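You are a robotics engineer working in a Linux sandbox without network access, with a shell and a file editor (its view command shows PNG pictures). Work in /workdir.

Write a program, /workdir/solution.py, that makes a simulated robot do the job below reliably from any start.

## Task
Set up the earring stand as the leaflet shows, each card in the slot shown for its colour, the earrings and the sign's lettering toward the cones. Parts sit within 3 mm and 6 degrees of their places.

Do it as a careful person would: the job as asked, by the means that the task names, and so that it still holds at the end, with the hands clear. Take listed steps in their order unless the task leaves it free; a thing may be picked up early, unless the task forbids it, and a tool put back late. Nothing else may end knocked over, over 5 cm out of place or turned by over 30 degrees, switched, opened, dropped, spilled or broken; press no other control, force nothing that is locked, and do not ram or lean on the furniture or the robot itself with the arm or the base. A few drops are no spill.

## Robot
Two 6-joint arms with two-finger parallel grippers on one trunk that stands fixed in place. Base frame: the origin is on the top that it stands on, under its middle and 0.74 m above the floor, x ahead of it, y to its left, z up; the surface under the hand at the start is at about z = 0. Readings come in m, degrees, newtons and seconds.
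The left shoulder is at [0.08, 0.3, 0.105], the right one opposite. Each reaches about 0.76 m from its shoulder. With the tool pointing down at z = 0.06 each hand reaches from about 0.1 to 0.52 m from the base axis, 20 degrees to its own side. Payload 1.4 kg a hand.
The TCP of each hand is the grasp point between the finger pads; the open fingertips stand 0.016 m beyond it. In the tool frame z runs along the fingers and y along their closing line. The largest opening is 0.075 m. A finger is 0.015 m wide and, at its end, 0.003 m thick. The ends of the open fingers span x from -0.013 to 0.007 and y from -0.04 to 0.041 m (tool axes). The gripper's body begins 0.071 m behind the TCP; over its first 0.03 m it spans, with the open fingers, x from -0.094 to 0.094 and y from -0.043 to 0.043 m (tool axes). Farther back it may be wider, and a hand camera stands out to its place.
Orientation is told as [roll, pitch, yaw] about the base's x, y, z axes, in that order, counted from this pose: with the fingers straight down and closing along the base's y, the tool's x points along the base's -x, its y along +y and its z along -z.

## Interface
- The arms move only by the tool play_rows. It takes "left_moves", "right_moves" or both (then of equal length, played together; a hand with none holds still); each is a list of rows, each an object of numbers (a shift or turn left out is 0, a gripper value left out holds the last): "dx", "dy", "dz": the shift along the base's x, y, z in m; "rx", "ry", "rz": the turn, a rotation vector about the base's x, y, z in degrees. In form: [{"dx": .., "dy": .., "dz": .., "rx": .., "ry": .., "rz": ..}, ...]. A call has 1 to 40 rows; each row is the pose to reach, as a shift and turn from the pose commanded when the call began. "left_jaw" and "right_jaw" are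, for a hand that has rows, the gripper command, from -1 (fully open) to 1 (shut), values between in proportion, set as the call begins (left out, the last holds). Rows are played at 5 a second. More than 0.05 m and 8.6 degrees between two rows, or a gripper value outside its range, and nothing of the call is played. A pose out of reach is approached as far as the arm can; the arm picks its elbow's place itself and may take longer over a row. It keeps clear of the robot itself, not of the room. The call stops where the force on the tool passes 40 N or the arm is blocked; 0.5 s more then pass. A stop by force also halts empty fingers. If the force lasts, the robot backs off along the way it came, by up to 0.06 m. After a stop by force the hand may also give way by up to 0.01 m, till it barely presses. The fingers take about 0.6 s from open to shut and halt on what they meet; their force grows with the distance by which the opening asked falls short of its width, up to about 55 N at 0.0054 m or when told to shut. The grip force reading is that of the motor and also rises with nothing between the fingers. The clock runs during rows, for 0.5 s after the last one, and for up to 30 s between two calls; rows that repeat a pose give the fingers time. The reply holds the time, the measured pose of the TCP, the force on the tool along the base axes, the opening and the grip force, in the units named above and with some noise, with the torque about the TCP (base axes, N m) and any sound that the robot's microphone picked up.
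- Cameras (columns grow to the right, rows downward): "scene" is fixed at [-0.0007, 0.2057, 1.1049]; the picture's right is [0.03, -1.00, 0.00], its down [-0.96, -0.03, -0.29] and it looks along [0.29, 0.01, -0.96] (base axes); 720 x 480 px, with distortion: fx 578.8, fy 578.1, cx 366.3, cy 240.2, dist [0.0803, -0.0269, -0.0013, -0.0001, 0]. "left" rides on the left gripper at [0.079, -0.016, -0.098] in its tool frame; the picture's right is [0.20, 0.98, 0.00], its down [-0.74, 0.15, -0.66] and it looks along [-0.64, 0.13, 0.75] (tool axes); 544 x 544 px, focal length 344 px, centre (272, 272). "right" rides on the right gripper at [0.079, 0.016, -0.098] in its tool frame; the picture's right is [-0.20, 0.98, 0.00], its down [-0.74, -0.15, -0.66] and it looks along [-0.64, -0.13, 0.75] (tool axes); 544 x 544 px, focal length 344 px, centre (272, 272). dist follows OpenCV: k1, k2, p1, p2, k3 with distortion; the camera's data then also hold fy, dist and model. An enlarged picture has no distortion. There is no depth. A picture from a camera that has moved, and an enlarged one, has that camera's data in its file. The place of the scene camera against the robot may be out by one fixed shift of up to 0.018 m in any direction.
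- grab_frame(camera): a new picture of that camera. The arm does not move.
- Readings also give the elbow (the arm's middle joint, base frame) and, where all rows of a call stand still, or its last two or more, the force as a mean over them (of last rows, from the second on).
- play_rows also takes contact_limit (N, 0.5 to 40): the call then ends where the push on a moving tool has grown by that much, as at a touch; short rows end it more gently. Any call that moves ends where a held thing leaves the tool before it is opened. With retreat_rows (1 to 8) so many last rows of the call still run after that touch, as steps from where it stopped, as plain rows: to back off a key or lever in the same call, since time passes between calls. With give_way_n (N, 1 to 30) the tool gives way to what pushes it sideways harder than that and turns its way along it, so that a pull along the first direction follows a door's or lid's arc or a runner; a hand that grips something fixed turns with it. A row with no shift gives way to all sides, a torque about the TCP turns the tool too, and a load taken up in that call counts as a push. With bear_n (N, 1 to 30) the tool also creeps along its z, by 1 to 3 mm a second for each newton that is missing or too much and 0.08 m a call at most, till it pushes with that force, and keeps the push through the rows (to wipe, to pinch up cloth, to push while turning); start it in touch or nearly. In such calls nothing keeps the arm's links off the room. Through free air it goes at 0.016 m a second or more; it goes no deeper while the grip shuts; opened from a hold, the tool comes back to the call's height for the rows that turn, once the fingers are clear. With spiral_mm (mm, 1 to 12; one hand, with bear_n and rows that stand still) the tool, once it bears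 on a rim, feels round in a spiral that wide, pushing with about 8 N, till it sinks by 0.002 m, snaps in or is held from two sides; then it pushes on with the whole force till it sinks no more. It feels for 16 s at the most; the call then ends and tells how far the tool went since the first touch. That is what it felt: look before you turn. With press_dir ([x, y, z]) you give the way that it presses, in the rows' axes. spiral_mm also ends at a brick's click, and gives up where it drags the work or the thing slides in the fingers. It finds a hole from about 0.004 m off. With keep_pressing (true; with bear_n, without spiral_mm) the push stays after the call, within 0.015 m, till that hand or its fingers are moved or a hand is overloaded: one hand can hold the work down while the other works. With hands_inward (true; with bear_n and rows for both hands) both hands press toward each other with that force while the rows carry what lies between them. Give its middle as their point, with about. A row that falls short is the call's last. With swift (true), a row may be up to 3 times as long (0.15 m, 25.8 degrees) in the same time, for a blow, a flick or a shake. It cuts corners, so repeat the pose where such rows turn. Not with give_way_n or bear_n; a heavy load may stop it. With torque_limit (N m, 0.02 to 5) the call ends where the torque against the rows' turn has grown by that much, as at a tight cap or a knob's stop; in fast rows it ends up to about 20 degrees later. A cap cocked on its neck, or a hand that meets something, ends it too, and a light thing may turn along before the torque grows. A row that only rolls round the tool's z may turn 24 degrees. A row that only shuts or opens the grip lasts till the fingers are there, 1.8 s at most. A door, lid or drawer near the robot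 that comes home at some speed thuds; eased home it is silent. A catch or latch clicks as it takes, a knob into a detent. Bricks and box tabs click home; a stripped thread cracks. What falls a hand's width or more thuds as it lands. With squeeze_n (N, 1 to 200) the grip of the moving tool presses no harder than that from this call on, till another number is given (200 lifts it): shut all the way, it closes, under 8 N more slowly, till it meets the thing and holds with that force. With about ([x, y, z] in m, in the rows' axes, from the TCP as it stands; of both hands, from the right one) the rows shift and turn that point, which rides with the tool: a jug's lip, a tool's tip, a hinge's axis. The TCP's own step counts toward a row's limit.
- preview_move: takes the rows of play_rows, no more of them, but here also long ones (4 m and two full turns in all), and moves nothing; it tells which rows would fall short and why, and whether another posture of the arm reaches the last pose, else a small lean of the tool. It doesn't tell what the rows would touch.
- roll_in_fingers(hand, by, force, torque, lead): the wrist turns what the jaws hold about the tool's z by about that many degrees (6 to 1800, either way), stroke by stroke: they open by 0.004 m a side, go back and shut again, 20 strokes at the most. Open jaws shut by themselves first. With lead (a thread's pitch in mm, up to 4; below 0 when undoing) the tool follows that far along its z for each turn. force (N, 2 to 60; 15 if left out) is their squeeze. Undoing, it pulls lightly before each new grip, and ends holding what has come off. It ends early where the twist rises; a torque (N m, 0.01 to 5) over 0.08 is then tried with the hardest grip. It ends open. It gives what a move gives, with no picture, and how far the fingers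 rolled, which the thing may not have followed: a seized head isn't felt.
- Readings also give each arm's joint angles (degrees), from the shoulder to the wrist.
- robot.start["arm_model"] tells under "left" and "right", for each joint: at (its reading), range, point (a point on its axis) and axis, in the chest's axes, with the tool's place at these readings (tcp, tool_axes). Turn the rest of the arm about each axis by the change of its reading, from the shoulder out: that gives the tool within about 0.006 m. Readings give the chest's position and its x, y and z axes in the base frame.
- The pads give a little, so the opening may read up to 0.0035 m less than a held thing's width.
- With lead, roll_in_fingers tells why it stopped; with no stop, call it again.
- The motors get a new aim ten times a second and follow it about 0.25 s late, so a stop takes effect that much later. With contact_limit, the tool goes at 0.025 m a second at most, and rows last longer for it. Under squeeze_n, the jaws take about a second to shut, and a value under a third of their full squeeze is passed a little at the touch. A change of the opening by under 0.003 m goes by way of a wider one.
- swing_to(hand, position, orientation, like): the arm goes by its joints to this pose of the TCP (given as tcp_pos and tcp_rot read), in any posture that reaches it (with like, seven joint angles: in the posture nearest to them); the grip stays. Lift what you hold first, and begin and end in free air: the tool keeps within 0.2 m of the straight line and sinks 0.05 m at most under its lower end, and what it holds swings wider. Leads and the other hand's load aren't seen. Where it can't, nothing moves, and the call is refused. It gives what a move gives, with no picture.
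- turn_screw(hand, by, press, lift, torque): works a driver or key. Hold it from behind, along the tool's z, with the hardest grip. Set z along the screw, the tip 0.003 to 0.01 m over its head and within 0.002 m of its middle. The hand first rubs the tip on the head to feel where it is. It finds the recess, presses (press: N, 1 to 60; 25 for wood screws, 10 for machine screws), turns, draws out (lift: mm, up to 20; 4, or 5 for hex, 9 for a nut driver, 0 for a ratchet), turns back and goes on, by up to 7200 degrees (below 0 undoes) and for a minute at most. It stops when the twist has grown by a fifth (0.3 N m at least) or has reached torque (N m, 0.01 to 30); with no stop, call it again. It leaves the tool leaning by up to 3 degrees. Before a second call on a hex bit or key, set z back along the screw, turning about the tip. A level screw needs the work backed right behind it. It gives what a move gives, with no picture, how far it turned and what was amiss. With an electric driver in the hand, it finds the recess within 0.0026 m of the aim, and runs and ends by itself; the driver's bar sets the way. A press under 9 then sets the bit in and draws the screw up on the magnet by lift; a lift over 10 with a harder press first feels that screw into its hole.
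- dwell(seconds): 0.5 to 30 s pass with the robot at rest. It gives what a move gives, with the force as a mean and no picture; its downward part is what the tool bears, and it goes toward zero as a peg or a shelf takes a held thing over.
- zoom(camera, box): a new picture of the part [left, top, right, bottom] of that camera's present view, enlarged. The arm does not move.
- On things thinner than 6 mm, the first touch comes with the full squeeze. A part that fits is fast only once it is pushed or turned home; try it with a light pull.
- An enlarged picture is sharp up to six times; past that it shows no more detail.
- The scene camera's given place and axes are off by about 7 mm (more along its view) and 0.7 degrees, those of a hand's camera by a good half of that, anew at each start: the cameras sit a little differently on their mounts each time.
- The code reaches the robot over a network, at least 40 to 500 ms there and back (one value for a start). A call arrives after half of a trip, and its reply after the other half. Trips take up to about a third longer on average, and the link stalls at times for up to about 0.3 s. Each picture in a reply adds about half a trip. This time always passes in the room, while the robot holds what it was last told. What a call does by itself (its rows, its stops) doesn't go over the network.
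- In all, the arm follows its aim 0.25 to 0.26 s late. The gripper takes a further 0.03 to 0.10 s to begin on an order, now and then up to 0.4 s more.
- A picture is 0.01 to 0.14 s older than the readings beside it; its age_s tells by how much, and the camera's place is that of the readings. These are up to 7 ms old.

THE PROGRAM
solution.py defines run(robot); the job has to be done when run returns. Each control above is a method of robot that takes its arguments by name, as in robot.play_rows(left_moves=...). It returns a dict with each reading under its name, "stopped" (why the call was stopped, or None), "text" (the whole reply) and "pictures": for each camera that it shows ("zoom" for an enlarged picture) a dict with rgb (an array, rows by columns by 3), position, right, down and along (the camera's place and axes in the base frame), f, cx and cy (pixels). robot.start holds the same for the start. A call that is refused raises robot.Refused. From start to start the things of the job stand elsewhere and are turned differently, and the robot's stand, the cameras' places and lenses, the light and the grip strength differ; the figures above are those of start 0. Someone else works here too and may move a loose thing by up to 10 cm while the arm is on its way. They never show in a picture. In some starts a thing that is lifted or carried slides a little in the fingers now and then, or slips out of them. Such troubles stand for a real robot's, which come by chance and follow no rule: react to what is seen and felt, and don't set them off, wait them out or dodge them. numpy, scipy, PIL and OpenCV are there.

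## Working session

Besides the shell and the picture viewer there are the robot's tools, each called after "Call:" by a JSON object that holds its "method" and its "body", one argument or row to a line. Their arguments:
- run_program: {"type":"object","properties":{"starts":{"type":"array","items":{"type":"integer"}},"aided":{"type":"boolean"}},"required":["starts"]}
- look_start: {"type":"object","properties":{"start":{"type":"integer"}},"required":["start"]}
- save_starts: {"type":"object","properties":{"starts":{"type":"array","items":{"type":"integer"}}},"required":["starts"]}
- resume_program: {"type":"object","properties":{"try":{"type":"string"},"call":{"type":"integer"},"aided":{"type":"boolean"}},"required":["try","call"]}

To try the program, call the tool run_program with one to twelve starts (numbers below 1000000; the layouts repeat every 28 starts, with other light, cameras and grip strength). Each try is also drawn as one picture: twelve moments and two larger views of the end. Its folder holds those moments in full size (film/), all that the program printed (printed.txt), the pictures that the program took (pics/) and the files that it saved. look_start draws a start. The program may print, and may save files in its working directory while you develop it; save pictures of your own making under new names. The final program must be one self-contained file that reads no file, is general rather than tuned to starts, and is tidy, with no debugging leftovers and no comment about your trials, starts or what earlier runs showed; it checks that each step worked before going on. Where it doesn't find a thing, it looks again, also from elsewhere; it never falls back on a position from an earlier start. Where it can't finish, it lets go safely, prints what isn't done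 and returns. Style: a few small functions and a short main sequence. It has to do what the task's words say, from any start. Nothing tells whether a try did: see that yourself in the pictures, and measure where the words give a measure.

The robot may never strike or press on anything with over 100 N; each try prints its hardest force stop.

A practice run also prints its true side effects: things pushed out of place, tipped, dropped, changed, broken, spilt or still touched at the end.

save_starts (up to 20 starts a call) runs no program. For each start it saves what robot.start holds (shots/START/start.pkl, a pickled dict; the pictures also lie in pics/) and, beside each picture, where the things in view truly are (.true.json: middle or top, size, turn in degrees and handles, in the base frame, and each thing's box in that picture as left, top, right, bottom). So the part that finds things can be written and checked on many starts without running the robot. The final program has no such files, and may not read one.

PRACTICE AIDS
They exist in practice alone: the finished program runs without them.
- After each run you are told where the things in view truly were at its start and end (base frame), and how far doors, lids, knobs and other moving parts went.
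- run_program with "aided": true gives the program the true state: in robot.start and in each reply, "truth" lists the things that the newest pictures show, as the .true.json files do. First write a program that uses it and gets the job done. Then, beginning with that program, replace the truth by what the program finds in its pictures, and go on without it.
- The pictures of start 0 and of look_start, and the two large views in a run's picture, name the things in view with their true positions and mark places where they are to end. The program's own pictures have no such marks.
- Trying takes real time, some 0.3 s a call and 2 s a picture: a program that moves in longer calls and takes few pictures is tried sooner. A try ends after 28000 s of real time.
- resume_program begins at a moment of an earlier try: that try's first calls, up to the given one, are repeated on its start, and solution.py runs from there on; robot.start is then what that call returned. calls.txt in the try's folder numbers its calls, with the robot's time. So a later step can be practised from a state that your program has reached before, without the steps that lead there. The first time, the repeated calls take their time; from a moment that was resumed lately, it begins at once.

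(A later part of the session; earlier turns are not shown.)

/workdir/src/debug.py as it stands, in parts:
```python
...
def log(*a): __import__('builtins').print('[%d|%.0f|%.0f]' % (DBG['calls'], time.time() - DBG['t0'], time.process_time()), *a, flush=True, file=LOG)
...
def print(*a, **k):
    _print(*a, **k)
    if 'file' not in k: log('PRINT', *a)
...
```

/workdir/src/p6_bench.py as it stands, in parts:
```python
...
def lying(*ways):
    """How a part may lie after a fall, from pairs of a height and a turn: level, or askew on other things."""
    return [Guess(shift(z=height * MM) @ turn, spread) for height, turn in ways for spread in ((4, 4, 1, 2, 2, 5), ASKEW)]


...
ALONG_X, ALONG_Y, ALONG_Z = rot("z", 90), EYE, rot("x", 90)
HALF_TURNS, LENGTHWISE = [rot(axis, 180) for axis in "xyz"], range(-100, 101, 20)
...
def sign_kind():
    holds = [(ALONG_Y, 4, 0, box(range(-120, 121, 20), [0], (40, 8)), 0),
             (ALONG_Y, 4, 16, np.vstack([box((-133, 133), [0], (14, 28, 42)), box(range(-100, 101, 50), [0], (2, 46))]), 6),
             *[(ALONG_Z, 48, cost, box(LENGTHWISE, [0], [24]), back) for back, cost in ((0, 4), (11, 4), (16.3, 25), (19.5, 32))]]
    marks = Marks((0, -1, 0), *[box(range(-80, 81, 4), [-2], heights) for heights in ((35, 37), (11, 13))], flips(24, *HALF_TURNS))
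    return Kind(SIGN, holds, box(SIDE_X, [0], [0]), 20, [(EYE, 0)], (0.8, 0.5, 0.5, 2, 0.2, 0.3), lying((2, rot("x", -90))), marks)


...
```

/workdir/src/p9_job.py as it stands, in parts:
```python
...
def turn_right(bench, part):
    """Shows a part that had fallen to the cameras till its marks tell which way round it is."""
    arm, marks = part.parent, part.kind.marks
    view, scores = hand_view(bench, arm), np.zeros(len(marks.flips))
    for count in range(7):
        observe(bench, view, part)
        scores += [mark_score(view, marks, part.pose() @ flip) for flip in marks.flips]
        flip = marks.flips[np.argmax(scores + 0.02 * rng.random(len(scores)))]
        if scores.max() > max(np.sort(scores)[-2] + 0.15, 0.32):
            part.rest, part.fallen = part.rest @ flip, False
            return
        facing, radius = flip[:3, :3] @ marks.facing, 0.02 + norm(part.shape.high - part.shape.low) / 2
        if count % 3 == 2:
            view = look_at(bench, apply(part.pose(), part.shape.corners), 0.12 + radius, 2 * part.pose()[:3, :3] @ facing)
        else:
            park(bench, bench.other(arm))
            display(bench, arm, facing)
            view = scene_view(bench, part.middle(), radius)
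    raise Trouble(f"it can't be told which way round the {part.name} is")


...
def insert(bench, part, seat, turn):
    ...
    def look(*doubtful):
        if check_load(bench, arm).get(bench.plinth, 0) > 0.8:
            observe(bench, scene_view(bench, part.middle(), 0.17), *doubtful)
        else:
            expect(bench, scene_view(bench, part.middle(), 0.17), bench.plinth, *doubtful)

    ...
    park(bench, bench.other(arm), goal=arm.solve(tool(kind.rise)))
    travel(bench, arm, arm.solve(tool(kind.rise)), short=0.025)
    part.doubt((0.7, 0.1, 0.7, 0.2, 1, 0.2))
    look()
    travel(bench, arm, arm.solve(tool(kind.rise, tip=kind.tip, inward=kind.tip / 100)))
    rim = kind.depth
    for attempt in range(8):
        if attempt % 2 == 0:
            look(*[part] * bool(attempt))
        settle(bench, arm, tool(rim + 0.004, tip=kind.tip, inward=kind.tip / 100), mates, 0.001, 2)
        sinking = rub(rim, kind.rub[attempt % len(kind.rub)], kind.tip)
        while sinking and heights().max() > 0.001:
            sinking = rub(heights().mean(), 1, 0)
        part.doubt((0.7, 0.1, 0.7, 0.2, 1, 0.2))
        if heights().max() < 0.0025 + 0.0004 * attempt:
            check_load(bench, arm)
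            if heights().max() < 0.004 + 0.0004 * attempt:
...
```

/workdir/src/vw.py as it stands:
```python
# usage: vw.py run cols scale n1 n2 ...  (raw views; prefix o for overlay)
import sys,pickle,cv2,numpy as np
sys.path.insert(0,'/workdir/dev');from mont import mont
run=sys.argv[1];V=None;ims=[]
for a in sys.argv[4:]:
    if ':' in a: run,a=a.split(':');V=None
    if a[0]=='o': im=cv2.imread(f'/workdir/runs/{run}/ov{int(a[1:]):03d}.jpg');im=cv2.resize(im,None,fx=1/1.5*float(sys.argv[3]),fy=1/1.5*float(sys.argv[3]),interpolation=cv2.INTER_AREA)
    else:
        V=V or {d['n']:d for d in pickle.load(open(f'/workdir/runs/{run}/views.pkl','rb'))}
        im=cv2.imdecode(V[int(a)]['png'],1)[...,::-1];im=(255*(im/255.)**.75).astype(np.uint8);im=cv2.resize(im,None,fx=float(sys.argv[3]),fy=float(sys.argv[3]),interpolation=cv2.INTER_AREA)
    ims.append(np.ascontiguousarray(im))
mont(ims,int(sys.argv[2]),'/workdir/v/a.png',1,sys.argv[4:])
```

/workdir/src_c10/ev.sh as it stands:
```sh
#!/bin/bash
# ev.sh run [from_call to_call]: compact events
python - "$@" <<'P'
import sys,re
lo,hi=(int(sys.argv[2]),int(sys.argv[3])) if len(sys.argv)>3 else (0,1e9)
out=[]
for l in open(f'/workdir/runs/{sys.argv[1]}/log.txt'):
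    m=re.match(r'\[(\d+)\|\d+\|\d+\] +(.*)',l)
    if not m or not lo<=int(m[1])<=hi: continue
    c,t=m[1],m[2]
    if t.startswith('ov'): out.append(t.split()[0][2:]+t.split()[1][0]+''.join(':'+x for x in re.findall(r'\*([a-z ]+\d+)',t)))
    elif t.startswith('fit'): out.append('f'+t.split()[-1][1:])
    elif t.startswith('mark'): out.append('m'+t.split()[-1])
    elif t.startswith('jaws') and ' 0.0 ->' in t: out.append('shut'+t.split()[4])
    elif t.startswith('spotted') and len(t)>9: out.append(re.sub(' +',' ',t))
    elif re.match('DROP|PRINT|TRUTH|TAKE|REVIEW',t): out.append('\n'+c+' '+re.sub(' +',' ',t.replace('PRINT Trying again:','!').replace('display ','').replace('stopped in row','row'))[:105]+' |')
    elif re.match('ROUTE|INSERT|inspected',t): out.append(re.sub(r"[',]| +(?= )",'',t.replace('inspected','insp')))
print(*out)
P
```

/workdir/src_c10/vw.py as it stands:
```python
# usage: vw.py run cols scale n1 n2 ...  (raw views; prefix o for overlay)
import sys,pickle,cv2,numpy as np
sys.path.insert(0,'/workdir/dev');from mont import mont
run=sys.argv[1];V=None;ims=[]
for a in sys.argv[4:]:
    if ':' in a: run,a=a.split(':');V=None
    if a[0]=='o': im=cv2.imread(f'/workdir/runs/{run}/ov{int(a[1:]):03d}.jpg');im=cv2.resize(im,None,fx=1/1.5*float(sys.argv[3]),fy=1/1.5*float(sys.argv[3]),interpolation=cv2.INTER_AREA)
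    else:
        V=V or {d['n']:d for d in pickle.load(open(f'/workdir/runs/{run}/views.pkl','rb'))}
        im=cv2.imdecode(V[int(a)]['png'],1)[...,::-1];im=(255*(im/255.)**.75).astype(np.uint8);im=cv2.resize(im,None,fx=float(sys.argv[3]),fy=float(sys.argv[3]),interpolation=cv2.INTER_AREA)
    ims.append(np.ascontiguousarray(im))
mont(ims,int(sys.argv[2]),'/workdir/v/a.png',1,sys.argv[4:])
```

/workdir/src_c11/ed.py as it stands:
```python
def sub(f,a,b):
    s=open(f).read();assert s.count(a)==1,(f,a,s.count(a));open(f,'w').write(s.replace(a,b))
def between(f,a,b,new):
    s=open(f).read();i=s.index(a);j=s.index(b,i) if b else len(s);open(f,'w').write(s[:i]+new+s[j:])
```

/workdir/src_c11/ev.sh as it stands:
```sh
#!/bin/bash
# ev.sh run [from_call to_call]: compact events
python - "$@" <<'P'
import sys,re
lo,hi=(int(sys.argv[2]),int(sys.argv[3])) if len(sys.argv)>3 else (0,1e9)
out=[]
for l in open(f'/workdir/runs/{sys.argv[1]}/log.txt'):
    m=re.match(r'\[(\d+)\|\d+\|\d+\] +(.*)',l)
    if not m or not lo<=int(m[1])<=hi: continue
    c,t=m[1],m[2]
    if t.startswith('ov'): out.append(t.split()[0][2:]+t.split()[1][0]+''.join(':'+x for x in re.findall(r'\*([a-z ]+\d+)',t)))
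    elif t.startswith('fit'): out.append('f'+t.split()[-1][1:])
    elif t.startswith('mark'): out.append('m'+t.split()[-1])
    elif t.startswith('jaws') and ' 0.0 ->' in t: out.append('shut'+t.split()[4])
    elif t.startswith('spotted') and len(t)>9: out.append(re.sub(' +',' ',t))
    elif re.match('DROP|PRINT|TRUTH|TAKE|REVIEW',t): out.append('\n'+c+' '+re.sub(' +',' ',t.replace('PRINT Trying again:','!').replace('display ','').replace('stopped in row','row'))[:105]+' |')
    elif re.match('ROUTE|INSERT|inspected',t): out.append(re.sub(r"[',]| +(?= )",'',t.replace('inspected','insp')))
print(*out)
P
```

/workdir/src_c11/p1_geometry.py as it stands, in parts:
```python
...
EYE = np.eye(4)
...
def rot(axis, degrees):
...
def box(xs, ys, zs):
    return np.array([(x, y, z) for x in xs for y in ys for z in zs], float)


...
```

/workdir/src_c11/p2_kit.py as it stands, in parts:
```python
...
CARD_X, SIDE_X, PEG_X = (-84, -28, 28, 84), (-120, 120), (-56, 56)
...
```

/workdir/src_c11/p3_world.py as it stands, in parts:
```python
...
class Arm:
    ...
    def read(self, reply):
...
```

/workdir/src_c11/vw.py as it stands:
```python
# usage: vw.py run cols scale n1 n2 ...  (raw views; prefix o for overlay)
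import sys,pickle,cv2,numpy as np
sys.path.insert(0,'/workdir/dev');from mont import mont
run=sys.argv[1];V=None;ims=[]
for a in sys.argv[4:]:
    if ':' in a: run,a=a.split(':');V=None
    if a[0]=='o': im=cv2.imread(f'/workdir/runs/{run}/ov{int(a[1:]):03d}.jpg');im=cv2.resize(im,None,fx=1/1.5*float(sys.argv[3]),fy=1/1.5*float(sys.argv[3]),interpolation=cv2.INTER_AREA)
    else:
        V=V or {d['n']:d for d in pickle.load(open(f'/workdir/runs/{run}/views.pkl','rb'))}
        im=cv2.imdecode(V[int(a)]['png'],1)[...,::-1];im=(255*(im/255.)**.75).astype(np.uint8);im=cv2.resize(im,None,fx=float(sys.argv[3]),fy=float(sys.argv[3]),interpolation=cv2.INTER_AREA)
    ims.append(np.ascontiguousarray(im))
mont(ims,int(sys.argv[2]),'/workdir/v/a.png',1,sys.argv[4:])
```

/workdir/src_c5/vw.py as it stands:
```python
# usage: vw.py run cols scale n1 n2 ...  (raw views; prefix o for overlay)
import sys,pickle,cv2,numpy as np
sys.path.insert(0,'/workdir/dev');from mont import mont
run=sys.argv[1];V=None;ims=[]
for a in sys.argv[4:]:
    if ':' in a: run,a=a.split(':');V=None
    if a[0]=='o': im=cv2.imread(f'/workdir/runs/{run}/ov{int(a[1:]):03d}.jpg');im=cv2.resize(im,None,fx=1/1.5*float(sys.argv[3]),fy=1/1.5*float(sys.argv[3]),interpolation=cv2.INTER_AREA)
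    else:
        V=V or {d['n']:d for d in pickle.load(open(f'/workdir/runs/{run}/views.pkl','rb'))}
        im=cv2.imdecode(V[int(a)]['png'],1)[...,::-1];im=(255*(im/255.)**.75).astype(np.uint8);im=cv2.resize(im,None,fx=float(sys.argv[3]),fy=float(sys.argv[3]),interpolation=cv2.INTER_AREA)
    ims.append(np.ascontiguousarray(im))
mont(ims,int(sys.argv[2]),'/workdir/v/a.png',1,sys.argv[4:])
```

View /workdir/v/a.png

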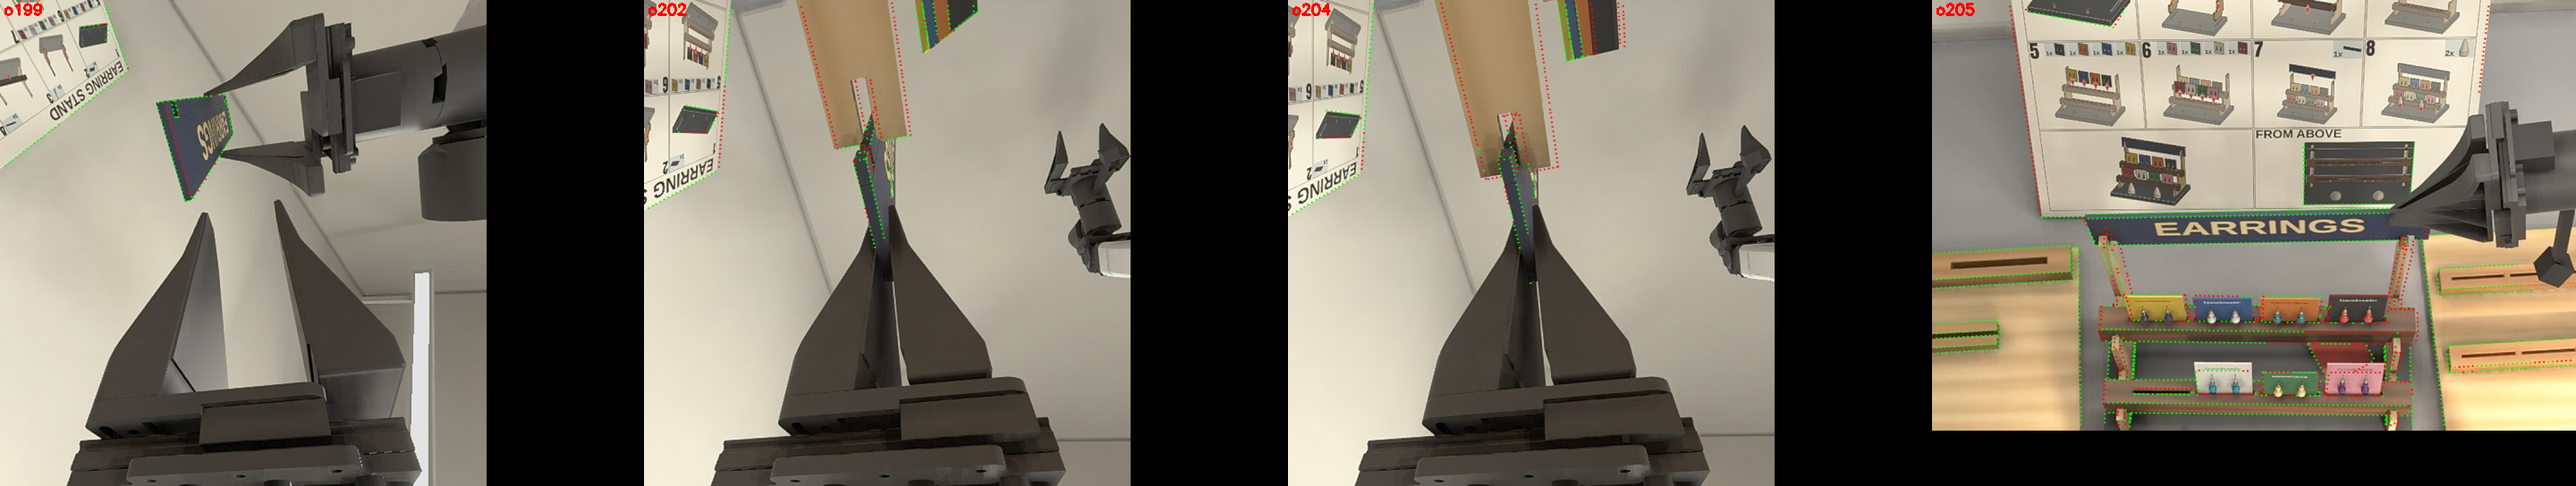

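```bash
cd /workdir/src; sed -n '/^def grips/,/^def standoff/p' p5_plan.py; grep -h "TAKE sign" ../runs/02[4-7]*/log.txt | sed -E 's/.*TAKE sign (\w+) at \[ *([-0-9.]+) +[-0-9.]+ +([-0-9.]+) *\] z \[ *([-0-9.]+).*/\2 \3 \4/' | tr -d '-' | sort -n | uniq -c | awk '{printf "%sx(%s %s %s) ",$1,$2,$3,$4}'; echo; grep -h "TAKE sign" ../runs/027_start{217,224,227}/log.txt ../runs/026_start191/log.txt ../runs/025_start187/log.txt | cut -c1-110; sed -n '/^def wider_doubts/,/^def observe/p' p8_find.py
```

```text
def grips(shape, *groups):
    """All ways to hold a shape, from groups of (closing axis, width, cost, points to close on, how far the TCP stays back)."""
    turns = (rot("y", np.arange(0, 360, 15))[:, None] @ rot("z", [0, 180]) @ DOWN).reshape(-1, 4, 4)
    hand, found = hand_spheres(1), []
    for axes, width, cost, points, back in groups:
        spheres = apply(BACKING, hand[:, :3] + hand[:, 4:] * [0, (width + 3) * MM, 0])
        for point in np.array(points) * MM:
            poses = shift(*point) @ axes @ turns @ shift(z=-back * MM)
            for stage in spheres:
                gaps = shape.distance(apply(poses, stage).reshape(-1, 3)).reshape(-1, len(hand)) - hand[:, 3]
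                poses = poses[gaps.min(1) > MM]
            found += [(pose, width * MM, cost + 8 * norm(point - shape.middle)) for pose in poses]
    return Grip(*map(np.array, zip(*found)))


def standoff(part, grip):
2x(0. 24. 0.) 10x(0. 40. 0.5) 1x(0. 8. 0.3) 2x(0. 8. 0.5) 1x(2.8 24. 0.3) 2x(20. 40. 0.5) 1x(20. 8. 0.) 1x(20. 8. 0.3) 1x(20. 8. 0.5) 2x(40. 24. 0.) 2x(40. 40. 0.7) 1x(40. 40. 0.9) 1x(40. 8. 0.3) 4x(40. 8. 0.5) 2x(40. 8. 0.7) 1x(40. 8. 1.) 1x(49.5 24. 0.9) 3x(60. 40. 0.5) 2x(60. 40. 0.7) 7x(60. 40. 0.9) 3x(60. 8. 0.5) 5x(80. 40. 0.5) 1x(80. 40. 0.7) 1x(80. 40. 1.) 1x(100. 24. 0.) 10x(100. 40. 0.3) 7x(100. 40. 0.5) 1x(105.5 24. 0.5) 1x(120. 40. 0.) 1x(120. 40. 0.3) 1x(120. 40. 1.) 1x(120. 8. 0.5) 
[732|1960|171] TAKE sign left at [100.   0.  40.] z [ 0.5  0.  -0.9] x [ 0.9 -0.   0.5]
[751|1991|176] TAKE sign left at [100.  -16.3  24. ] z [ 0.  1. -0.] x [ 1. -0. -0.]
[832|2239|250] TAKE sign left at [105.5  -9.5  24. ] z [-0.5  0.9 -0. ] x [-0.9 -0.5  0. ]
[871|2313|265] TAKE sign right at [-80.   0.  40.] z [ 1.   0.  -0.3] x [-0.3  0.  -1. ]
[892|2356|275] TAKE sign left at [0. 0. 8.] z [-0.5  0.   0.9] x [-0.9 -0.  -0.5]
[915|2401|280] TAKE sign right at [40.  0.  8.] z [-1.   0.   0.3] x [0.3 0.  1. ]
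[924|2420|281] TAKE sign left at [100.   0.  40.] z [ 0.5  0.  -0.9] x [-0.9  0.  -0.5]
[1017|2655|293] TAKE sign left at [  0. -11.  24.] z [ 0.  1. -0.] x [-1.  0.  0.]
[560|1471|170] TAKE sign left at [-100.    0.   40.] z [-0.3  0.  -1. ] x [ 1.  -0.  -0.3]
[624|1641|208] TAKE sign left at [  0.  -19.5  24. ] z [ 0.  1. -0.] x [ 1. -0. -0.]
[640|1672|211] TAKE sign right at [120.   0.  40.] z [-1.   0.  -0.3] x [ 0.3 -0.  -1. ]
[802|2017|228] TAKE sign left at [0. 0. 8.] z [0.5 0.  0.9] x [-0.9 -0.   0.5]
[814|2040|229] TAKE sign right at [49.5  5.5 24. ] z [-0.9 -0.5  0. ] x [ 0.5 -0.9  0. ]
[579|1334|122] TAKE sign left at [ 0.  0. 40.] z [-0.5  0.  -0.9] x [ 0.9 -0.  -0.5]
[587|1352|123] TAKE sign right at [20.  0.  8.] z [0.5 0.  0.9] x [-0.9 -0.   0.5]
[601|1393|125] TAKE sign left at [-40.   0.   8.] z [ 0.5  0.  -0.9] x [-0.9  0.  -0.5]
[580|1199|99] TAKE sign left at [60.  0. 40.] z [-0.5  0.  -0.9] x [ 0.9 -0.  -0.5]
[625|999|97] TAKE sign left at [-100.    0.   40.] z [-0.3  0.  -1. ] x [ 1.  -0.  -0.3]
[633|1012|98] TAKE sign right at [60.  0. 40.] z [-0.9  0.  -0.5] x [ 0.5 -0.  -0.9]
def wider_doubts(bench, thing):
    """How far a thing may have slid: in the fingers, in its seat or rack, or on the table."""
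    if thing.parent in bench.arms:
        return (6, 0.5, 6, 1, 8, 1), (3, 1, 3, 10, 5, 10), (20, 0.5, 20, 1, 20, 1)
    if thing.parent:
        return [thing.kind.play] + [(3, 3, 6, 4, 4, 2)] * bool(thing.seat or thing.failures)
    return [(8, 8, 0.1, 0.1, 0.1, 6)] + [(5, 5, 8, 8, 8, 4)] * any(rest.spread is ASKEW for rest in thing.rests)


def observe(bench, view, *wanted):
```

```bash
cd /workdir/src; sed -n '/^\[93[0-9]/,/^\[95[2-9]/p' ../runs/027_start217/log.txt | sed -E 's/\|[0-9]+\|[0-9]+\]/]/; s/ +/ /g; s/(yell|blue|oran|blac|red |whit|gree|pink)[0-9]+ //g' | cut -c1-140 | head -24; ./ev.sh 027_start217 975 1060 | cut -c1-200; n=$(grep -A12 "^\[93[0-9].*INSERT sign" ../runs/027_start217/log.txt | grep -o " ov[0-9]*" | head -1 | tr -d ' ov'); python vw.py 027_start217 4 1 o$((n+2)) o$((n+3)) o$((n+6)) o$((n+7))
```

```text
[930] l 1 glide err [0.9 1.2 0.5] F [0.4, -1.2, -0.1] op 30.4 
[931] l 1 glide err [1.7 1.4 0.8] F [0.3, -0.1, 0.2] op 30.4 
[932] jaws l 0.0 -> 3.1 51.3
[933] jaws r 30.0 -> 30.0 0.0
[934] r 16 follow err [-1.2 0.5 2.6] F [-0.8, 0.9, -1.4] op 30.0 
[934] INSERT sign
[935] r 20 follow err [-1.9 -0.1 1.7] F [-0.8, -0.3, -1.3] op 30.0 rel [ 55.7 -203.8 202.7 2.2 -107.2 -101.7] 
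[936] l 29 follow err [ 0.6 2.3 -0.7] F [-0.2, -1.0, 0.4] op 3.1 rel [ 5.2 3.2 35.9 -3.4 0.9 -3.6] 
[937] ov294 left part99 side79 rail44 *sign99 rel [ 5. 3.4 37.7 -3.2 1.6 -3.4]
[938] ov295 scene *plin70 card95 part94 side97 side97 rail72 rail53 sign95 rel [ 4.7 3. 38.5 -3. 2. -3.2]
[939] l 5 follow err [-0. -0.1 -2.6] F [0.5, 0.1, -0.8] op 3.1 rel [ 0.2 0.2 23.2 0.2 0.5 0.3] 
[940] ov296 left part100 side89 rail31 rail78 *sign98 rel [ 0.4 0.1 23.1 0.2 0.5 0.3]
[941] ov297 scene *plin74 card100 part88 side98 side95 rail75 rail54 sign94 rel [ 0.6 0.3 22.9 0.1 0.4 0.2]
[942] l 1 glide err [0.6 1.2 0.4] F [-0.5, 0.3, 0.0] op 3.1 rel [ 0.6 0.4 24.7 -0.2 0.2 0. ] 
[943] l 10 rub err [ 1.4 1.1 -1.2] F [0.3, -0.5, -0.4] op 3.1 rel [ 1.2 0.2 11.1 0.1 0.2 0.1] 
[944] l 5 rub err [0.2 0.6 4.4] F [1.1, -0.4, 3.5] op 3.1 rel [ 0.8 0.1 7.2 -0.7 -0.2 0.2] 
[945] l 2 glide err [ 0.4 0.6 -0.3] F [-0.4, 0.9, -0.6] op 3.1 rel [ 0.6 0.1 14.2 -0.7 0.3 0.1] 
[946] l 24 rub err [1.4 0.9 6.1] F [-0.1, -0.3, 3.5] op 3.1 rel [ 2.1 -0.2 7.1 -0.8 -0.3 0.2] 
[947] l 2 glide err [-0.9 0.6 -0.8] F [-0.2, 0.3, -0.1] op 3.1 rel [ 0.8 0.3 13.7 -0.7 0.2 0.3] 
[948] ov298 left part100 side77 rail54 rail90 *sign99 rel [ 0.9 0.1 13.9 -0.7 0.4 0.2]
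[949] ov299 scene *plin74 card93 part89 side97 side97 rail72 rail56 *sign90 rel [ 0.9 0.2 13.9 -0.7 0.4 0.1]
[950] l 1 glide err [ 0.4 -0.2 0.1] F [0.8, 0.8, -0.1] op 3.1 rel [ 0.7 0. 14.3 -0.2 0.4 0. ] 
[951] l 10 rub err [1.3 1.5 6.1] F [-0.8, -0.4, 2.8] op 3.1 rel [ 1.7 0.1 7.1 -0.7 -0.3 0.3] 
[952] l 2 glide err [-0.1 0.4 -0.8] F [0.5, -0.2, 0.8] op 3.1 rel [ 1. 0.1 13.4 -0.7 -0. 0.2] 
307s:plin70 308l:sign91 309s:plin74 310l:sign98 311s:plin74:sign89 312l:sign98 313s:plin75:sign100 314l:sign98 315s:plin76:sign93 
1009 ! the sign didn't go in | 316l:sign99 
1012 TRUTH earring sign [0.283, 0.359, 0.017] 36.0 87 [0.005, 0.028] | 317s:plin99 318s f.96 spotted sign [288.3 355.9 21.8] yaw 35 up -0.04 319l:sign92 ROUTE sign [left right] 17.6 
1017 TAKE sign left at [ 0. -11. 24.] z [ 0. 1. -0.] x [-1. 0. 0.] | 320l:sign98 321l:sign100 shut47.1 
1024 TRUTH earring sign [0.282, 0.359, 0.023] 36.0 88 [0.012, 0.034] | 322l:sign100 323l:sign100 m-0.31 m0.00 m0.02 m0.00 
1027 TRUTH earring sign [0.289, 0.476, 0.083] 113.0 79 [0.041, 0.125] | 324s:sign92 m-0.14 m0.00 m-0.14 m0.00 325s:sign90 m0.00 m0.44 m0.00 m0.30 326r:sign73 m0.00 m0.65 m0.00 m0.47 
1033 PRINT SKIPPED sign | ROUTE cone [right] 3.2 
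1041 TAKE cone right at [ 1.6 2.8 29.1] z [-0.1 -0.2 -1. ] x [-0.5 -0.8 0.3] | 
1043 TRUTH earring sign [0.207, 0.423, 0.011] 61.0 85 [0.0, 0.022] | 327r:cone88 328r:cone80 shut26.9 329r:cone80 INSERT cone 
1050 ! the right arm was stopped: row 7 (right hand): the held thing left the tool; the commanded pose is now  | 330s:plin98 
1054 TRUTH ring cone [0.283, -0.21, 0.036] 135.0 0 [0.009, 0.063] | 
1054 TRUTH ring cone [0.302, -0.226, 0.019] -20.0 104 [-0.006, 0.044] | 331s f.86 spotted cone [ 300. -228.7 18.3] yaw 151 up -0.23 332r:cone90:leaf100 ROUTE cone [right] 3.8 
1057 TAKE cone right at [ 5.9 -2.1 27.8] z [-0.5 0.2 -0.9] x [-0.8 0.3 0.5] | 333r:cone8 
1060 ! the cone isn't where it was |
```

View /workdir/v/a.png

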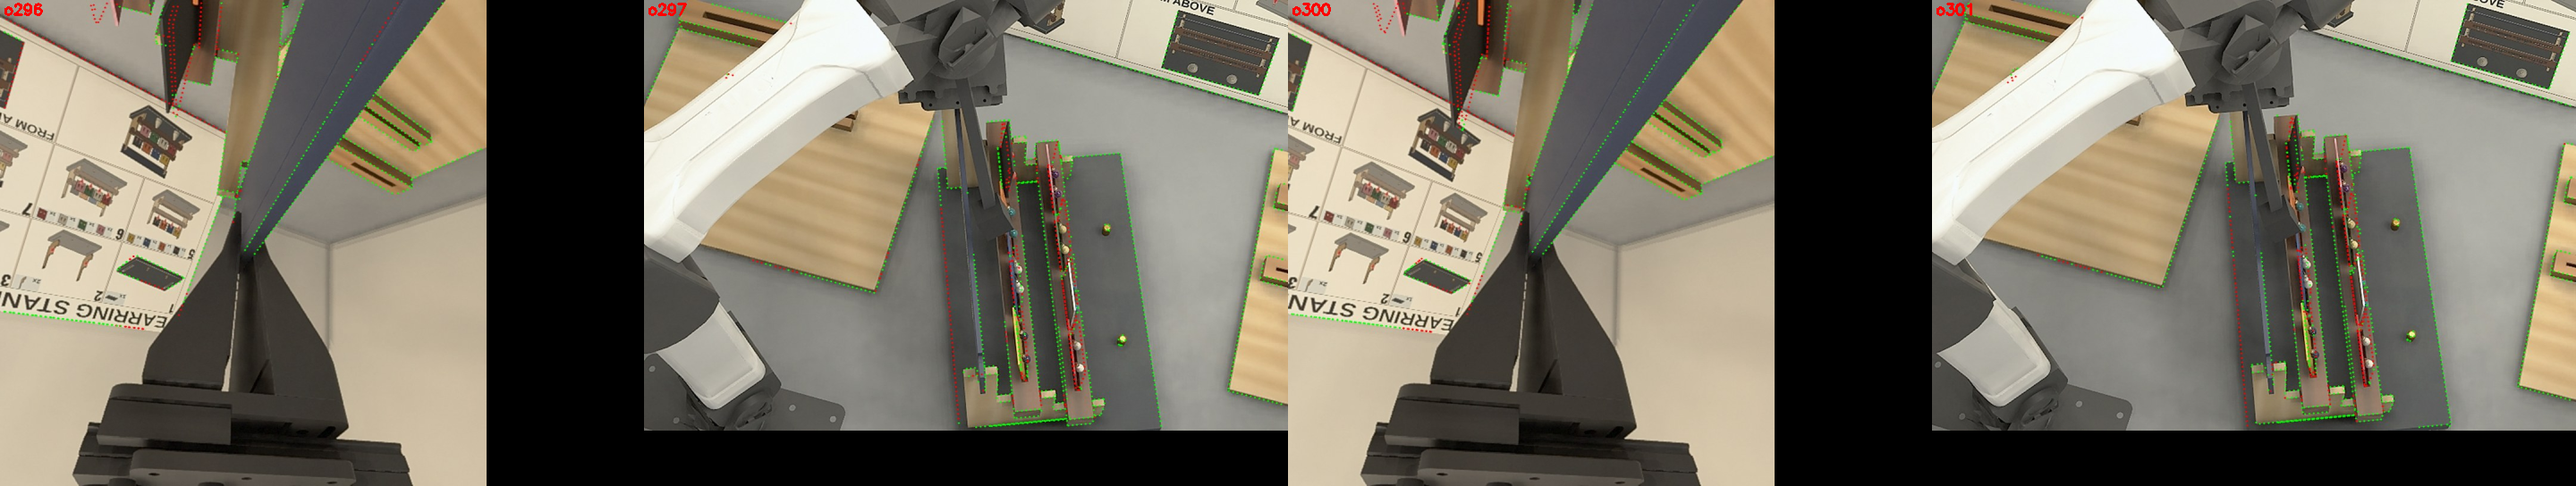

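```bash
cd /workdir/src; ./ev.sh 027_start217 832 935 | grep -v TRUTH | cut -c1-420; grep "TRUTH earring sign" ../runs/027_start217/log.txt | tail -12 | cut -c1-120; sed -n '/^def mark_score/,/^def /p' p4_vision.py; for r in ../runs/02[1-7]*; do python - $r <<'E'
import sys,re
L=open(sys.argv[1]+'/log.txt').read() if __import__('os').path.exists(sys.argv[1]+'/log.txt') else ''
o=[(m[1],*re.findall(r'mark (\S+)',m[2])) for m in re.finditer(r' ov(\d+) [^\n]*\*sign[^\n]*\n((?:[^\n]*mark [^\n]*\n){4})',L)]
if o: print(sys.argv[1][8:],' | '.join(' '.join(x) for x in o))
E
done
```

```text
832 TAKE sign left at [105.5 -9.5 24. ] z [-0.5 0.9 -0. ] x [-0.9 -0.5 0. ] | 261l:sign19 
836 ! the sign isn't where it was | 262s:plin100 263l 264l 265l 266l 267r 268r 269r 270r 271s 272r:sign84 insp sign True [497.3 18.1 3.6] yaw -105 up 0.94 273s f.96 spotted sign [483.5 16.8 18.1] yaw -97 up -0.59 274r:sign95:leaf100 f.64 spotted sign [499.8 -16.6 2.1] yaw -97 up 0.00 275r:sign65:leaf94 f.88 spotted sign [493.4 17.6 12.7] yaw 72 up 0.23 276r:sign86:leaf98 ROUTE sign [right left] 15.2 
871 TAKE sign right at [-80. 0. 40.] z [ 1. 0. -0.3] x [-0.3 0. -1. ] | 277r:sign12 
875 ! the sign isn't where it was | 278s:plin99 279r:sign89 insp sign True [504.8 19.2 -5.2] yaw 74 up 0.21 280s f.93 spotted sign [485.6 15.4 14.1] yaw -94 up -0.59 281l:sign84:leaf100 f.53 282l f.81 spotted sign [482.6 30. 29.5] yaw 83 up -1.00 283l:sign99:leaf97 ROUTE sign [left right] 11.0 
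892 TAKE sign left at [0. 0. 8.] z [-0.5 0. 0.9] x [-0.9 -0. -0.5] | 284l:sign98 285l:sign100 shut2.9 
915 TAKE sign right at [40. 0. 8.] z [-1. 0. 0.3] x [0.3 0. 1. ] | 292r:sign87 shut3.2 
924 TAKE sign left at [100. 0. 40.] z [ 0.5 0. -0.9] x [-0.9 0. -0.5] | 293l:sign76 shut3.1 INSERT sign
[773|2030|182]       TRUTH earring sign [0.205, 0.176, 0.136] 89.0 92 [0.0, 0.271]
[778|2049|187]       TRUTH earring sign [0.265, 0.217, 0.196] -63.0 156 [0.143, 0.25]
[797|2126|213]       TRUTH earring sign [0.191, 0.171, 0.136] 141.0 93 [0.0, 0.272]
[802|2147|220]       TRUTH earring sign [0.201, 0.526, 0.127] 111.0 154 [0.06, 0.194]
[809|2178|229]       TRUTH earring sign [0.513, 0.136, 0.171] -78.0 156 [0.13, 0.212]
[816|2205|241]       TRUTH earring sign [0.479, 0.022, 0.077] -97.0 178 [0.051, 0.103]
[821|2213|242]       TRUTH earring sign [0.48, 0.022, 0.024] -96.0 180 [0.0, 0.048]
[901|2367|276]       TRUTH earring sign [0.481, 0.023, 0.029] -96.0 177 [0.005, 0.054]
[1012|2646|290]       TRUTH earring sign [0.283, 0.359, 0.017] 36.0 87 [0.005, 0.028]
[1024|2664|293]       TRUTH earring sign [0.282, 0.359, 0.023] 36.0 88 [0.012, 0.034]
[1027|2670|294]       TRUTH earring sign [0.289, 0.476, 0.083] 113.0 79 [0.041, 0.125]
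[1043|2704|299]       TRUTH earring sign [0.207, 0.423, 0.011] 61.0 85 [0.0, 0.022]
def mark_score(view, marks, pose):
    """How plainly the marks of a part at that pose stand out from the face around them; 0 if they can't show."""
    points, on = apply(pose, np.vstack([marks.on, marks.off]) * MM), np.arange(len(marks.on) + len(marks.off)) < len(marks.on)
    local, sight = apply(inv(view.camera.pose()), points), view.eye() - points.mean(0)
    pixels = view.project(local)
    k = view.inside(pixels) & ~view.blocked(points) & (view.render(view.scene(), pixels)[0] > local[:, 2] - 0.015)
    if sight @ pose[:3, :3] @ marks.facing < 0.55 * norm(sight) or min(k[on].mean(), k[~on].mean()) < 0.4:
        return 0
    logs = stress_hue(np.log(sample(view.image, pixels) + 15))
    odd = norm(logs - np.median(logs[k & ~on], axis=0), axis=1).clip(0, 1)
    return odd[k & on].mean() - odd[k & ~on].mean() - 0.15
021_start114 225 0.40 0.00 0.11 0.00
021_start118 183 0.00 0.00 0.00 0.00 | 184 0.00 0.60 0.00 0.24
021_start130 227 0.00 0.00 0.00 0.00 | 228 0.00 -0.15 0.00 -0.14 | 231 0.00 0.00 0.00 0.00 | 232 0.00 -0.14 0.00 -0.15 | 235 0.00 0.00 0.00 0.00 | 236 0.02 0.00 0.54 0.00
021_start132 233 0.14 0.00 0.43 0.00
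021_start41 229 0.28 0.00 0.03 0.00 | 230 0.47 0.00 0.13 0.00
023_start143 225 0.00 0.00 0.00 0.00 | 226 0.00 -0.15 0.00 -0.14 | 229 0.00 0.00 0.00 0.00 | 230 0.16 0.00 0.43 0.00
023_start145 221 0.33 0.00 0.14 0.00
027_start217 230 0.00 0.00 0.00 0.00 | 231 0.00 -0.14 0.00 -0.15 | 287 0.00 0.00 0.00 0.00 | 288 -0.22 0.00 0.05 0.00 | 289 -0.37 0.00 0.11 0.00 | 290 -0.29 0.00 0.15 0.00 | 291 -0.24 0.00 0.05 0.00 | 323 -0.31 0.00 0.02 0.00 | 324 -0.14 0.00 -0.14 0.00 | 325 0.00 0.44 0.00 0.30 | 326 0.00 0.65 0.00 0.47
027_start218 181 -0.11 0.00 -0.19 0.00 | 182 0.00 0.23 0.00 0.49
027_start222 195 0.31 0.00 0.18 0.00 | 196 0.52 0.00 -0.02 0.00
027_start224 197 0.09 0.00 0.29 0.00 | 198 0.13 0.00 0.47 0.00
027_start235 190 0.00 0.00 0.00 0.00 | 191 -0.14 0.00 -0.16 0.00 | 192 0.00 0.53 0.00 0.27
027_start243 240 0.14 0.00 0.36 0.00
```

```bash
cd /workdir/src; python - <<'E'
import sys,re,glob
for f in sorted(glob.glob('../runs/02[3-7]*/log.txt')):
    L=open(f).read()
    for seg in re.split(r'TAKE ',L)[1:]:
        ms=[float(x) for x in re.findall(r'mark (\S+)',seg)]
        if ms and not seg.startswith('sign'):
            print(f[8:20],seg.split()[0],' | '.join(' '.join('%d'%(x*100) if x else '.' for x in ms[i:i+4]) for i in range(0,len(ms),4)))
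E
```

```text
023_start135 orange -5 . -4 . | . 18 . 65
023_start135 orange . . . . | . 65 . 16
023_start135 red . -28 . -28 | 71 . 6 .
023_start136 blue . . . . | . . . . | 75 . 13 .
023_start138 yellow . . . . | . . . . | . . -26 . | -35 . -35 . | . 74 . 30
023_start138 black . 70 . -2
023_start139 yellow . . . . | . 6 . 68
023_start140 green . -9 . -32 | 5 . 79 .
023_start140 pink -28 . 52 .
023_start140 pink 14 . 47 .
023_start143 blue . -1 . -35 | 9 . 62 .
023_start143 orange -21 . -16 . | . 76 . 25
023_start143 black . . . . | . 77 . 18
023_start145 orange . . . . | . . . . | . . . . | . . . . | 32 . 65 .
023_start145 green -41 . -28 . | . . . . | . . . . | . . . . | . . . . | . . . . | . . . .
023_start145 green . -18 . -21 | 13 . 80 .
023_start147 orange . -39 . -2 | 72 . . .
023_start147 red . 49 . -3
023_start147 white -16 . 54 .
023_start151 blue . 24 . -43 | . . . . | . . . . | . . . . | . . . . | . . . . | . -27 . -34 | . -10 . -24 | . . . . | . . . . | . -9 . -23 | . . . . | . . . . | 24 . 65 .
023_start151 orange 22 . -42 . | . . . . | . . -15 . | . . . . | . . . . | . . . . | . . . . | -17 . -28 . | . . . . | . . . . | . 79 . 27
023_start151 black . -9 . -16 | . . . . | . . . . | 79 . 56 .
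023_start151 yellow . . . . | . . . . | . . . . | . . . . | . . . . | . . . . | . . . . | . . . . | . . . . | . . . . | . . . . | . . . . | . . . . | -11 . -25 . | . . . . | . . . . | . 71 . -7
023_start151 green . . . . | . . . . | . . . . | . 52 . 21
023_start151 pink -15 . 39 .
024_start172 white -1 . 67 .
024_start178 white . . . -20 | 28 . 81 .
025_start187 yellow . . . . | . . . . | . 78 . 24
026_start208 rail . . . . | . . . . | 68 . . .
026_start208 green . -23 . -9 | 27 . 77 .
027_start216 yellow . . . . | . . . . | . . . . | . . . . | . 26 . 66
027_start216 pink -20 . -9 . | . 34 . 78
027_start217 rail . . . . | . -26 . . | . . . . | . . . -15 | 56 . . .
027_start217 yellow . -11 . -12
027_start217 yellow . 59 . 14
027_start217 red -37 . -26 . | . 25 . 77
027_start217 pink . . . . | . 23 . 80
027_start218 white . -12 . -33 | 17 . 77 .
027_start218 pink . -15 . -9 | 19 . 71 .
027_start220 red . . . . | . . . . | . . . . | . . . . | . . . . | . . . . | . . . . | -21 . -12 . | . 77 . .
027_start222 orange . . . . | . 24 . 77
027_start222 red . . . . | 13 . 74 .
027_start227 orange . 72 . -9
027_start227 green . . . . | . . . . | . . . . | -18 . -9 . | . 78 . 22
027_start227 white . . . . | 79 . 28 .
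027_start233 yellow . 13 . 62
027_start233 white -15 . -28 . | . -9 . 71
027_start235 yellow . . . . | . -15 . -15 | 82 . 31 .
027_start235 orange . . . . | . 79 . 19
027_start235 green 14 . -30 . | -6 . -14 . | -11 . -15 . | -3 . -26 . | . 14 . 81
027_start243 rail . . . . | . . . -21 | . . . . | . . -12 . | . -10 . . | 61 . . .
027_start243 yellow . -43 . 32 | . . . . | . . . 27
027_start243 white . . . . | -16 . -15 . | . . . . | . 25 . 72
```

```bash
cd /workdir/src; python - <<'E'
exec(open('ed.py').read())
sub('p4_vision.py',"odd[k & ~on].mean() - 0.15","odd[k & ~on].mean() - 0.3")
sub('p9_job.py',"np.sort(scores)[-2] + 0.15, 0.32)","np.sort(scores)[-2] + 0.15, 0.17)")
sub('p9_job.py',"look(*[part] * bool(attempt))","look(*[part] * bool(attempt or part is bench.sign and part.failures))")
sub('p6_bench.py',"holds = [(ALONG_Y, 4, 0, box(range(-120, 121, 20), [0], (40, 8)), 0),","holds = [(ALONG_Y, 4, 0, box(LENGTHWISE, [0], (40, 8)), 0), (ALONG_Y, 4, 5, box(SIDE_X, [0], (40, 8)), 0),")
sub('p6_bench.py','''(0.8, 0.5, 0.5, 2, 0.2, 0.3), lying((2, rot("x", -90))), marks)''','''(0.8, 0.5, 0.5, 2, 0.2, 0.3),
                lying((2, rot("x", -90)), (0, EYE)), marks)''')
E
sed -n '/^def hunt/,/^def lay/p' p4_vision.py | head -90; sed -n '/^def spot/,/^def face_right/p' p4_vision.py | head -40; head -30 tf.py
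```

```text
def hunt(view, thing, count=5):
    """Guesses at where the thing rests, from unexpected edges and colours in the picture."""
    shape, (places, level, share, proof, edges) = thing.shape, clues(view, thing.shape.colour)
    sizes, askew = shape.high - shape.low, np.array([rest.spread is ASKEW for rest in thing.rests])
    level &= askew.any() | (places[:, 2] < 0.03)
    if level.sum() < 100:
        return []
    width = 0.15 * np.median(sizes) * view.f / np.median(norm(places[level] - view.eye(), axis=1))
    odds = cv2.GaussianBlur(norm(edges, axis=2), (0, 0), min(40, width)) * (0.3 + share.clip(0, 0.7))
    poses, ways = scatter(view, thing, places[level], odds.ravel()[level].astype(float) ** 1.5 + 1e-9)
    ground, end = askew.any() and relief(view), np.diag(sizes / 2)[[sizes.argmax()]]
    falling, edges = askew[ways], edges - askew.any() * cv2.GaussianBlur(edges, (0, 0), 12)
    for berth in np.median(sizes) * np.array([0.2, 0.15, 0.12, 0.1]) / (1 + np.median(sizes) / 0.3):
        if falling.any():
            poses[falling] = sink(shape, poses[falling], ground)
        scores = rim_scores(view, shape, poses @ shift(*-shape.middle), berth, share, edges)
        if askew.any():
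            cover, breadth = cover_scores(view, shape, poses @ shift(*-shape.middle), proof)
            scores = scores * (0.3 + 1.4 * breadth).clip(0, 1) + cover
        order, best, ends = np.argsort(-scores), [], apply(poses, end)[:, 0]
        while len(order) and len(best) < 5 * count:
            best.append(order[0])
            apart = (abs(apply(inv(poses[order[0]]), ends[order]) - end) / (sizes + 0.01)).max(1)
            order = order[(apart > 0.25) | (ways[order] != ways[order[0]])]
        guesses = [Guess(poses[i] @ shift(*-shape.middle), thing.rests[ways[i]].spread, scores[i]) for i in best]
        poses, ways = np.repeat(poses[best], 100, axis=0), np.repeat(ways[best], 100)
        noise = rng.normal(size=(len(ways), 7)) * rng.random((len(ways), 1)) * (np.arange(len(ways)) % 100 > 0)[:, None]
        noise[:, 2:5] *= askew[ways, None]
        poses[:, :2, 3] += poses[:, :2, sizes.argmax()] * noise[:, 6:] * sizes.max() / 8
        poses[:, :3, 3] += berth * noise[:, :3] * [1.5, 1.5, 0.5]
        poses[:, :3, :3] = Rotation.from_rotvec(3 * berth / sizes.max() * noise[:, 3:6]).as_matrix() @ poses[:, :3, :3]
        falling = askew[ways] & (np.arange(len(ways)) % 2 == 1)
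    return [guess for guess in guesses if guess.score > 0.3 and not overlaps(view, thing, guess.pose)][:count]


def overlaps(view, thing, pose):
    """Whether the thing at that pose would share its room with the table or another thing."""
    def within(a, T, b):
        return np.mean(b.distance(apply(T, a.middle + 0.7 * (a.grid - a.middle))) < 0) > 0.15

    others = [other for other in view.things
              if other.found() and thing not in (other, other.parent) and other.shape not in (TABLE, FIXTURES)]
    return apply(pose, thing.shape.grid)[:, 2].mean() < -0.006 or any(
        within(thing.shape, inv(other.pose()) @ pose, other.shape) or within(other.shape, inv(pose) @ other.pose(), thing.shape)
        for other in others)


def lay(thing, pose, spread):
def spot(view, things, guesses=()):
    """Places those of the things that show in the picture, the plainest first, and returns them."""
    placed, left = [], list(things)
    while left:
        sorts = {thing.shape: thing for thing in left}.values()
        fits = [(best_fit(view, thing, [*guesses, *hunt(view, thing)]), thing) for thing in sorts]
        for fit, thing in sorted(fits, key=lambda pair: -pair[0].score):
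            if fit.score > GOOD_MATCH and not overlaps(view, thing, fit.pose):
                align(view, [lay(thing, fit.pose, (60, 60, *fit.spread[2:5], 15 * bool(fit.spread[5])))], search=False)
                thing.eyes = [view.eye()]
                placed.append(thing)
        shapes = [thing.shape for thing in sorts if thing in placed]
        left = [thing for thing in left if thing.shape in shapes and thing not in placed]
    return placed


def turned_about(thing):
    middle = shift(*thing.shape.middle)
    return middle @ rot("z", 180) @ inv(middle)


def face_right(view, thing):
# offline test of hunt/best_fit on fallen parts: tf.py [indices]
__name__='x';exec(open('/workdir/src/dims.py').read());exec(open('/workdir/src/overlay.py').read())
CASES=[(43,(48,50),'side',(270,42,50)),(60,(37,38),'side',(366,268,43)),(62,(28,29),'side',(377,217,45)),(68,(27,28),'side',(362,375,63)),
(39,(318,319),'sign',(388,270,74)),(41,(324,325),'sign',(425,78,50)),(64,(231,232),'sign',(424,237,123)),(42,(49,50),'rail',(256,131,35)),
(74,(186,),'green card',(300,61,78)),(74,(218,),'pink card',(307,39,101)),(74,(73,),'blue card',(346,61,143)),(39,(108,),'blue card',(115,-4,5)),(39,(165,),'yellow card',(466,-339,5)),
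(45,(182,),'red card',(482,200,5)),(64,(107,),'black card',(467,19,14)),(64,(101,),'orange card',(296,-20,29))]
KINDS=dict(side=side_kind(),rail=rail_kind(),sign=sign_kind(),card=card_kind())
def prep(d,name):
    v=load_view(d);v.arms=v.arms+[];[setattr(t,'pivot',None) for t in v.things if t.par in('left','right')];cnt=2 if name in('side','rail') else 1
    same=[t for t in v.things if t.name==name]
    if len(same)==cnt: v.things.remove([t for t in same if not t.par][-1] if any(not t.par for t in same) else same[-1])
    t=Thing(v.camera.belief,name,SH[name]);t.rests=KINDS[name.split()[-1]].falls;t.headings=(-360,360);v.things.append(t);return v,t
if sys.argv[0].endswith('tf.py'):
  ims=[];labs=[]
  for i in (map(int,sys.argv[1:]) if sys.argv[1:] else range(len(CASES))):
    s,ns,name,c=CASES[i];V={d['n']:d for d in pickle.load(open(f'/workdir/runs/019_start{s}/views.pkl','rb'))}
    for n in ns:
        v,t=prep(V[n],name);t0=time.time();G=hunt(v,t);t1=time.time();f=best_fit(v,t,G)
        mid=lambda P:apply(P,t.shape.middle[None])[0]*1e3
        print(i,s,n,V[n]['cam'][0],name,'%.1fs'%(t1-t0),' '.join('%.0f:%.2f%s'%(norm(mid(g.pose)-c),g.score,'a'*(g.spread is ASKEW)) for g in G),'=> %.2f'%f.score,f.pose is not None and (mid(f.pose)-c).round(),flush=True)
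        if f.pose is not None: lay(t,f.pose,ASKEW)
        ims.append(cv2.resize(overlay(v,[t]*t.found()) if t.found() else v.image.astype(np.uint8)[...,::-1].copy(),(400,300),interpolation=cv2.INTER_AREA));labs.append(f'{i}:{n}')
  mont(ims,4,'/workdir/v/a.png',1,labs)
```

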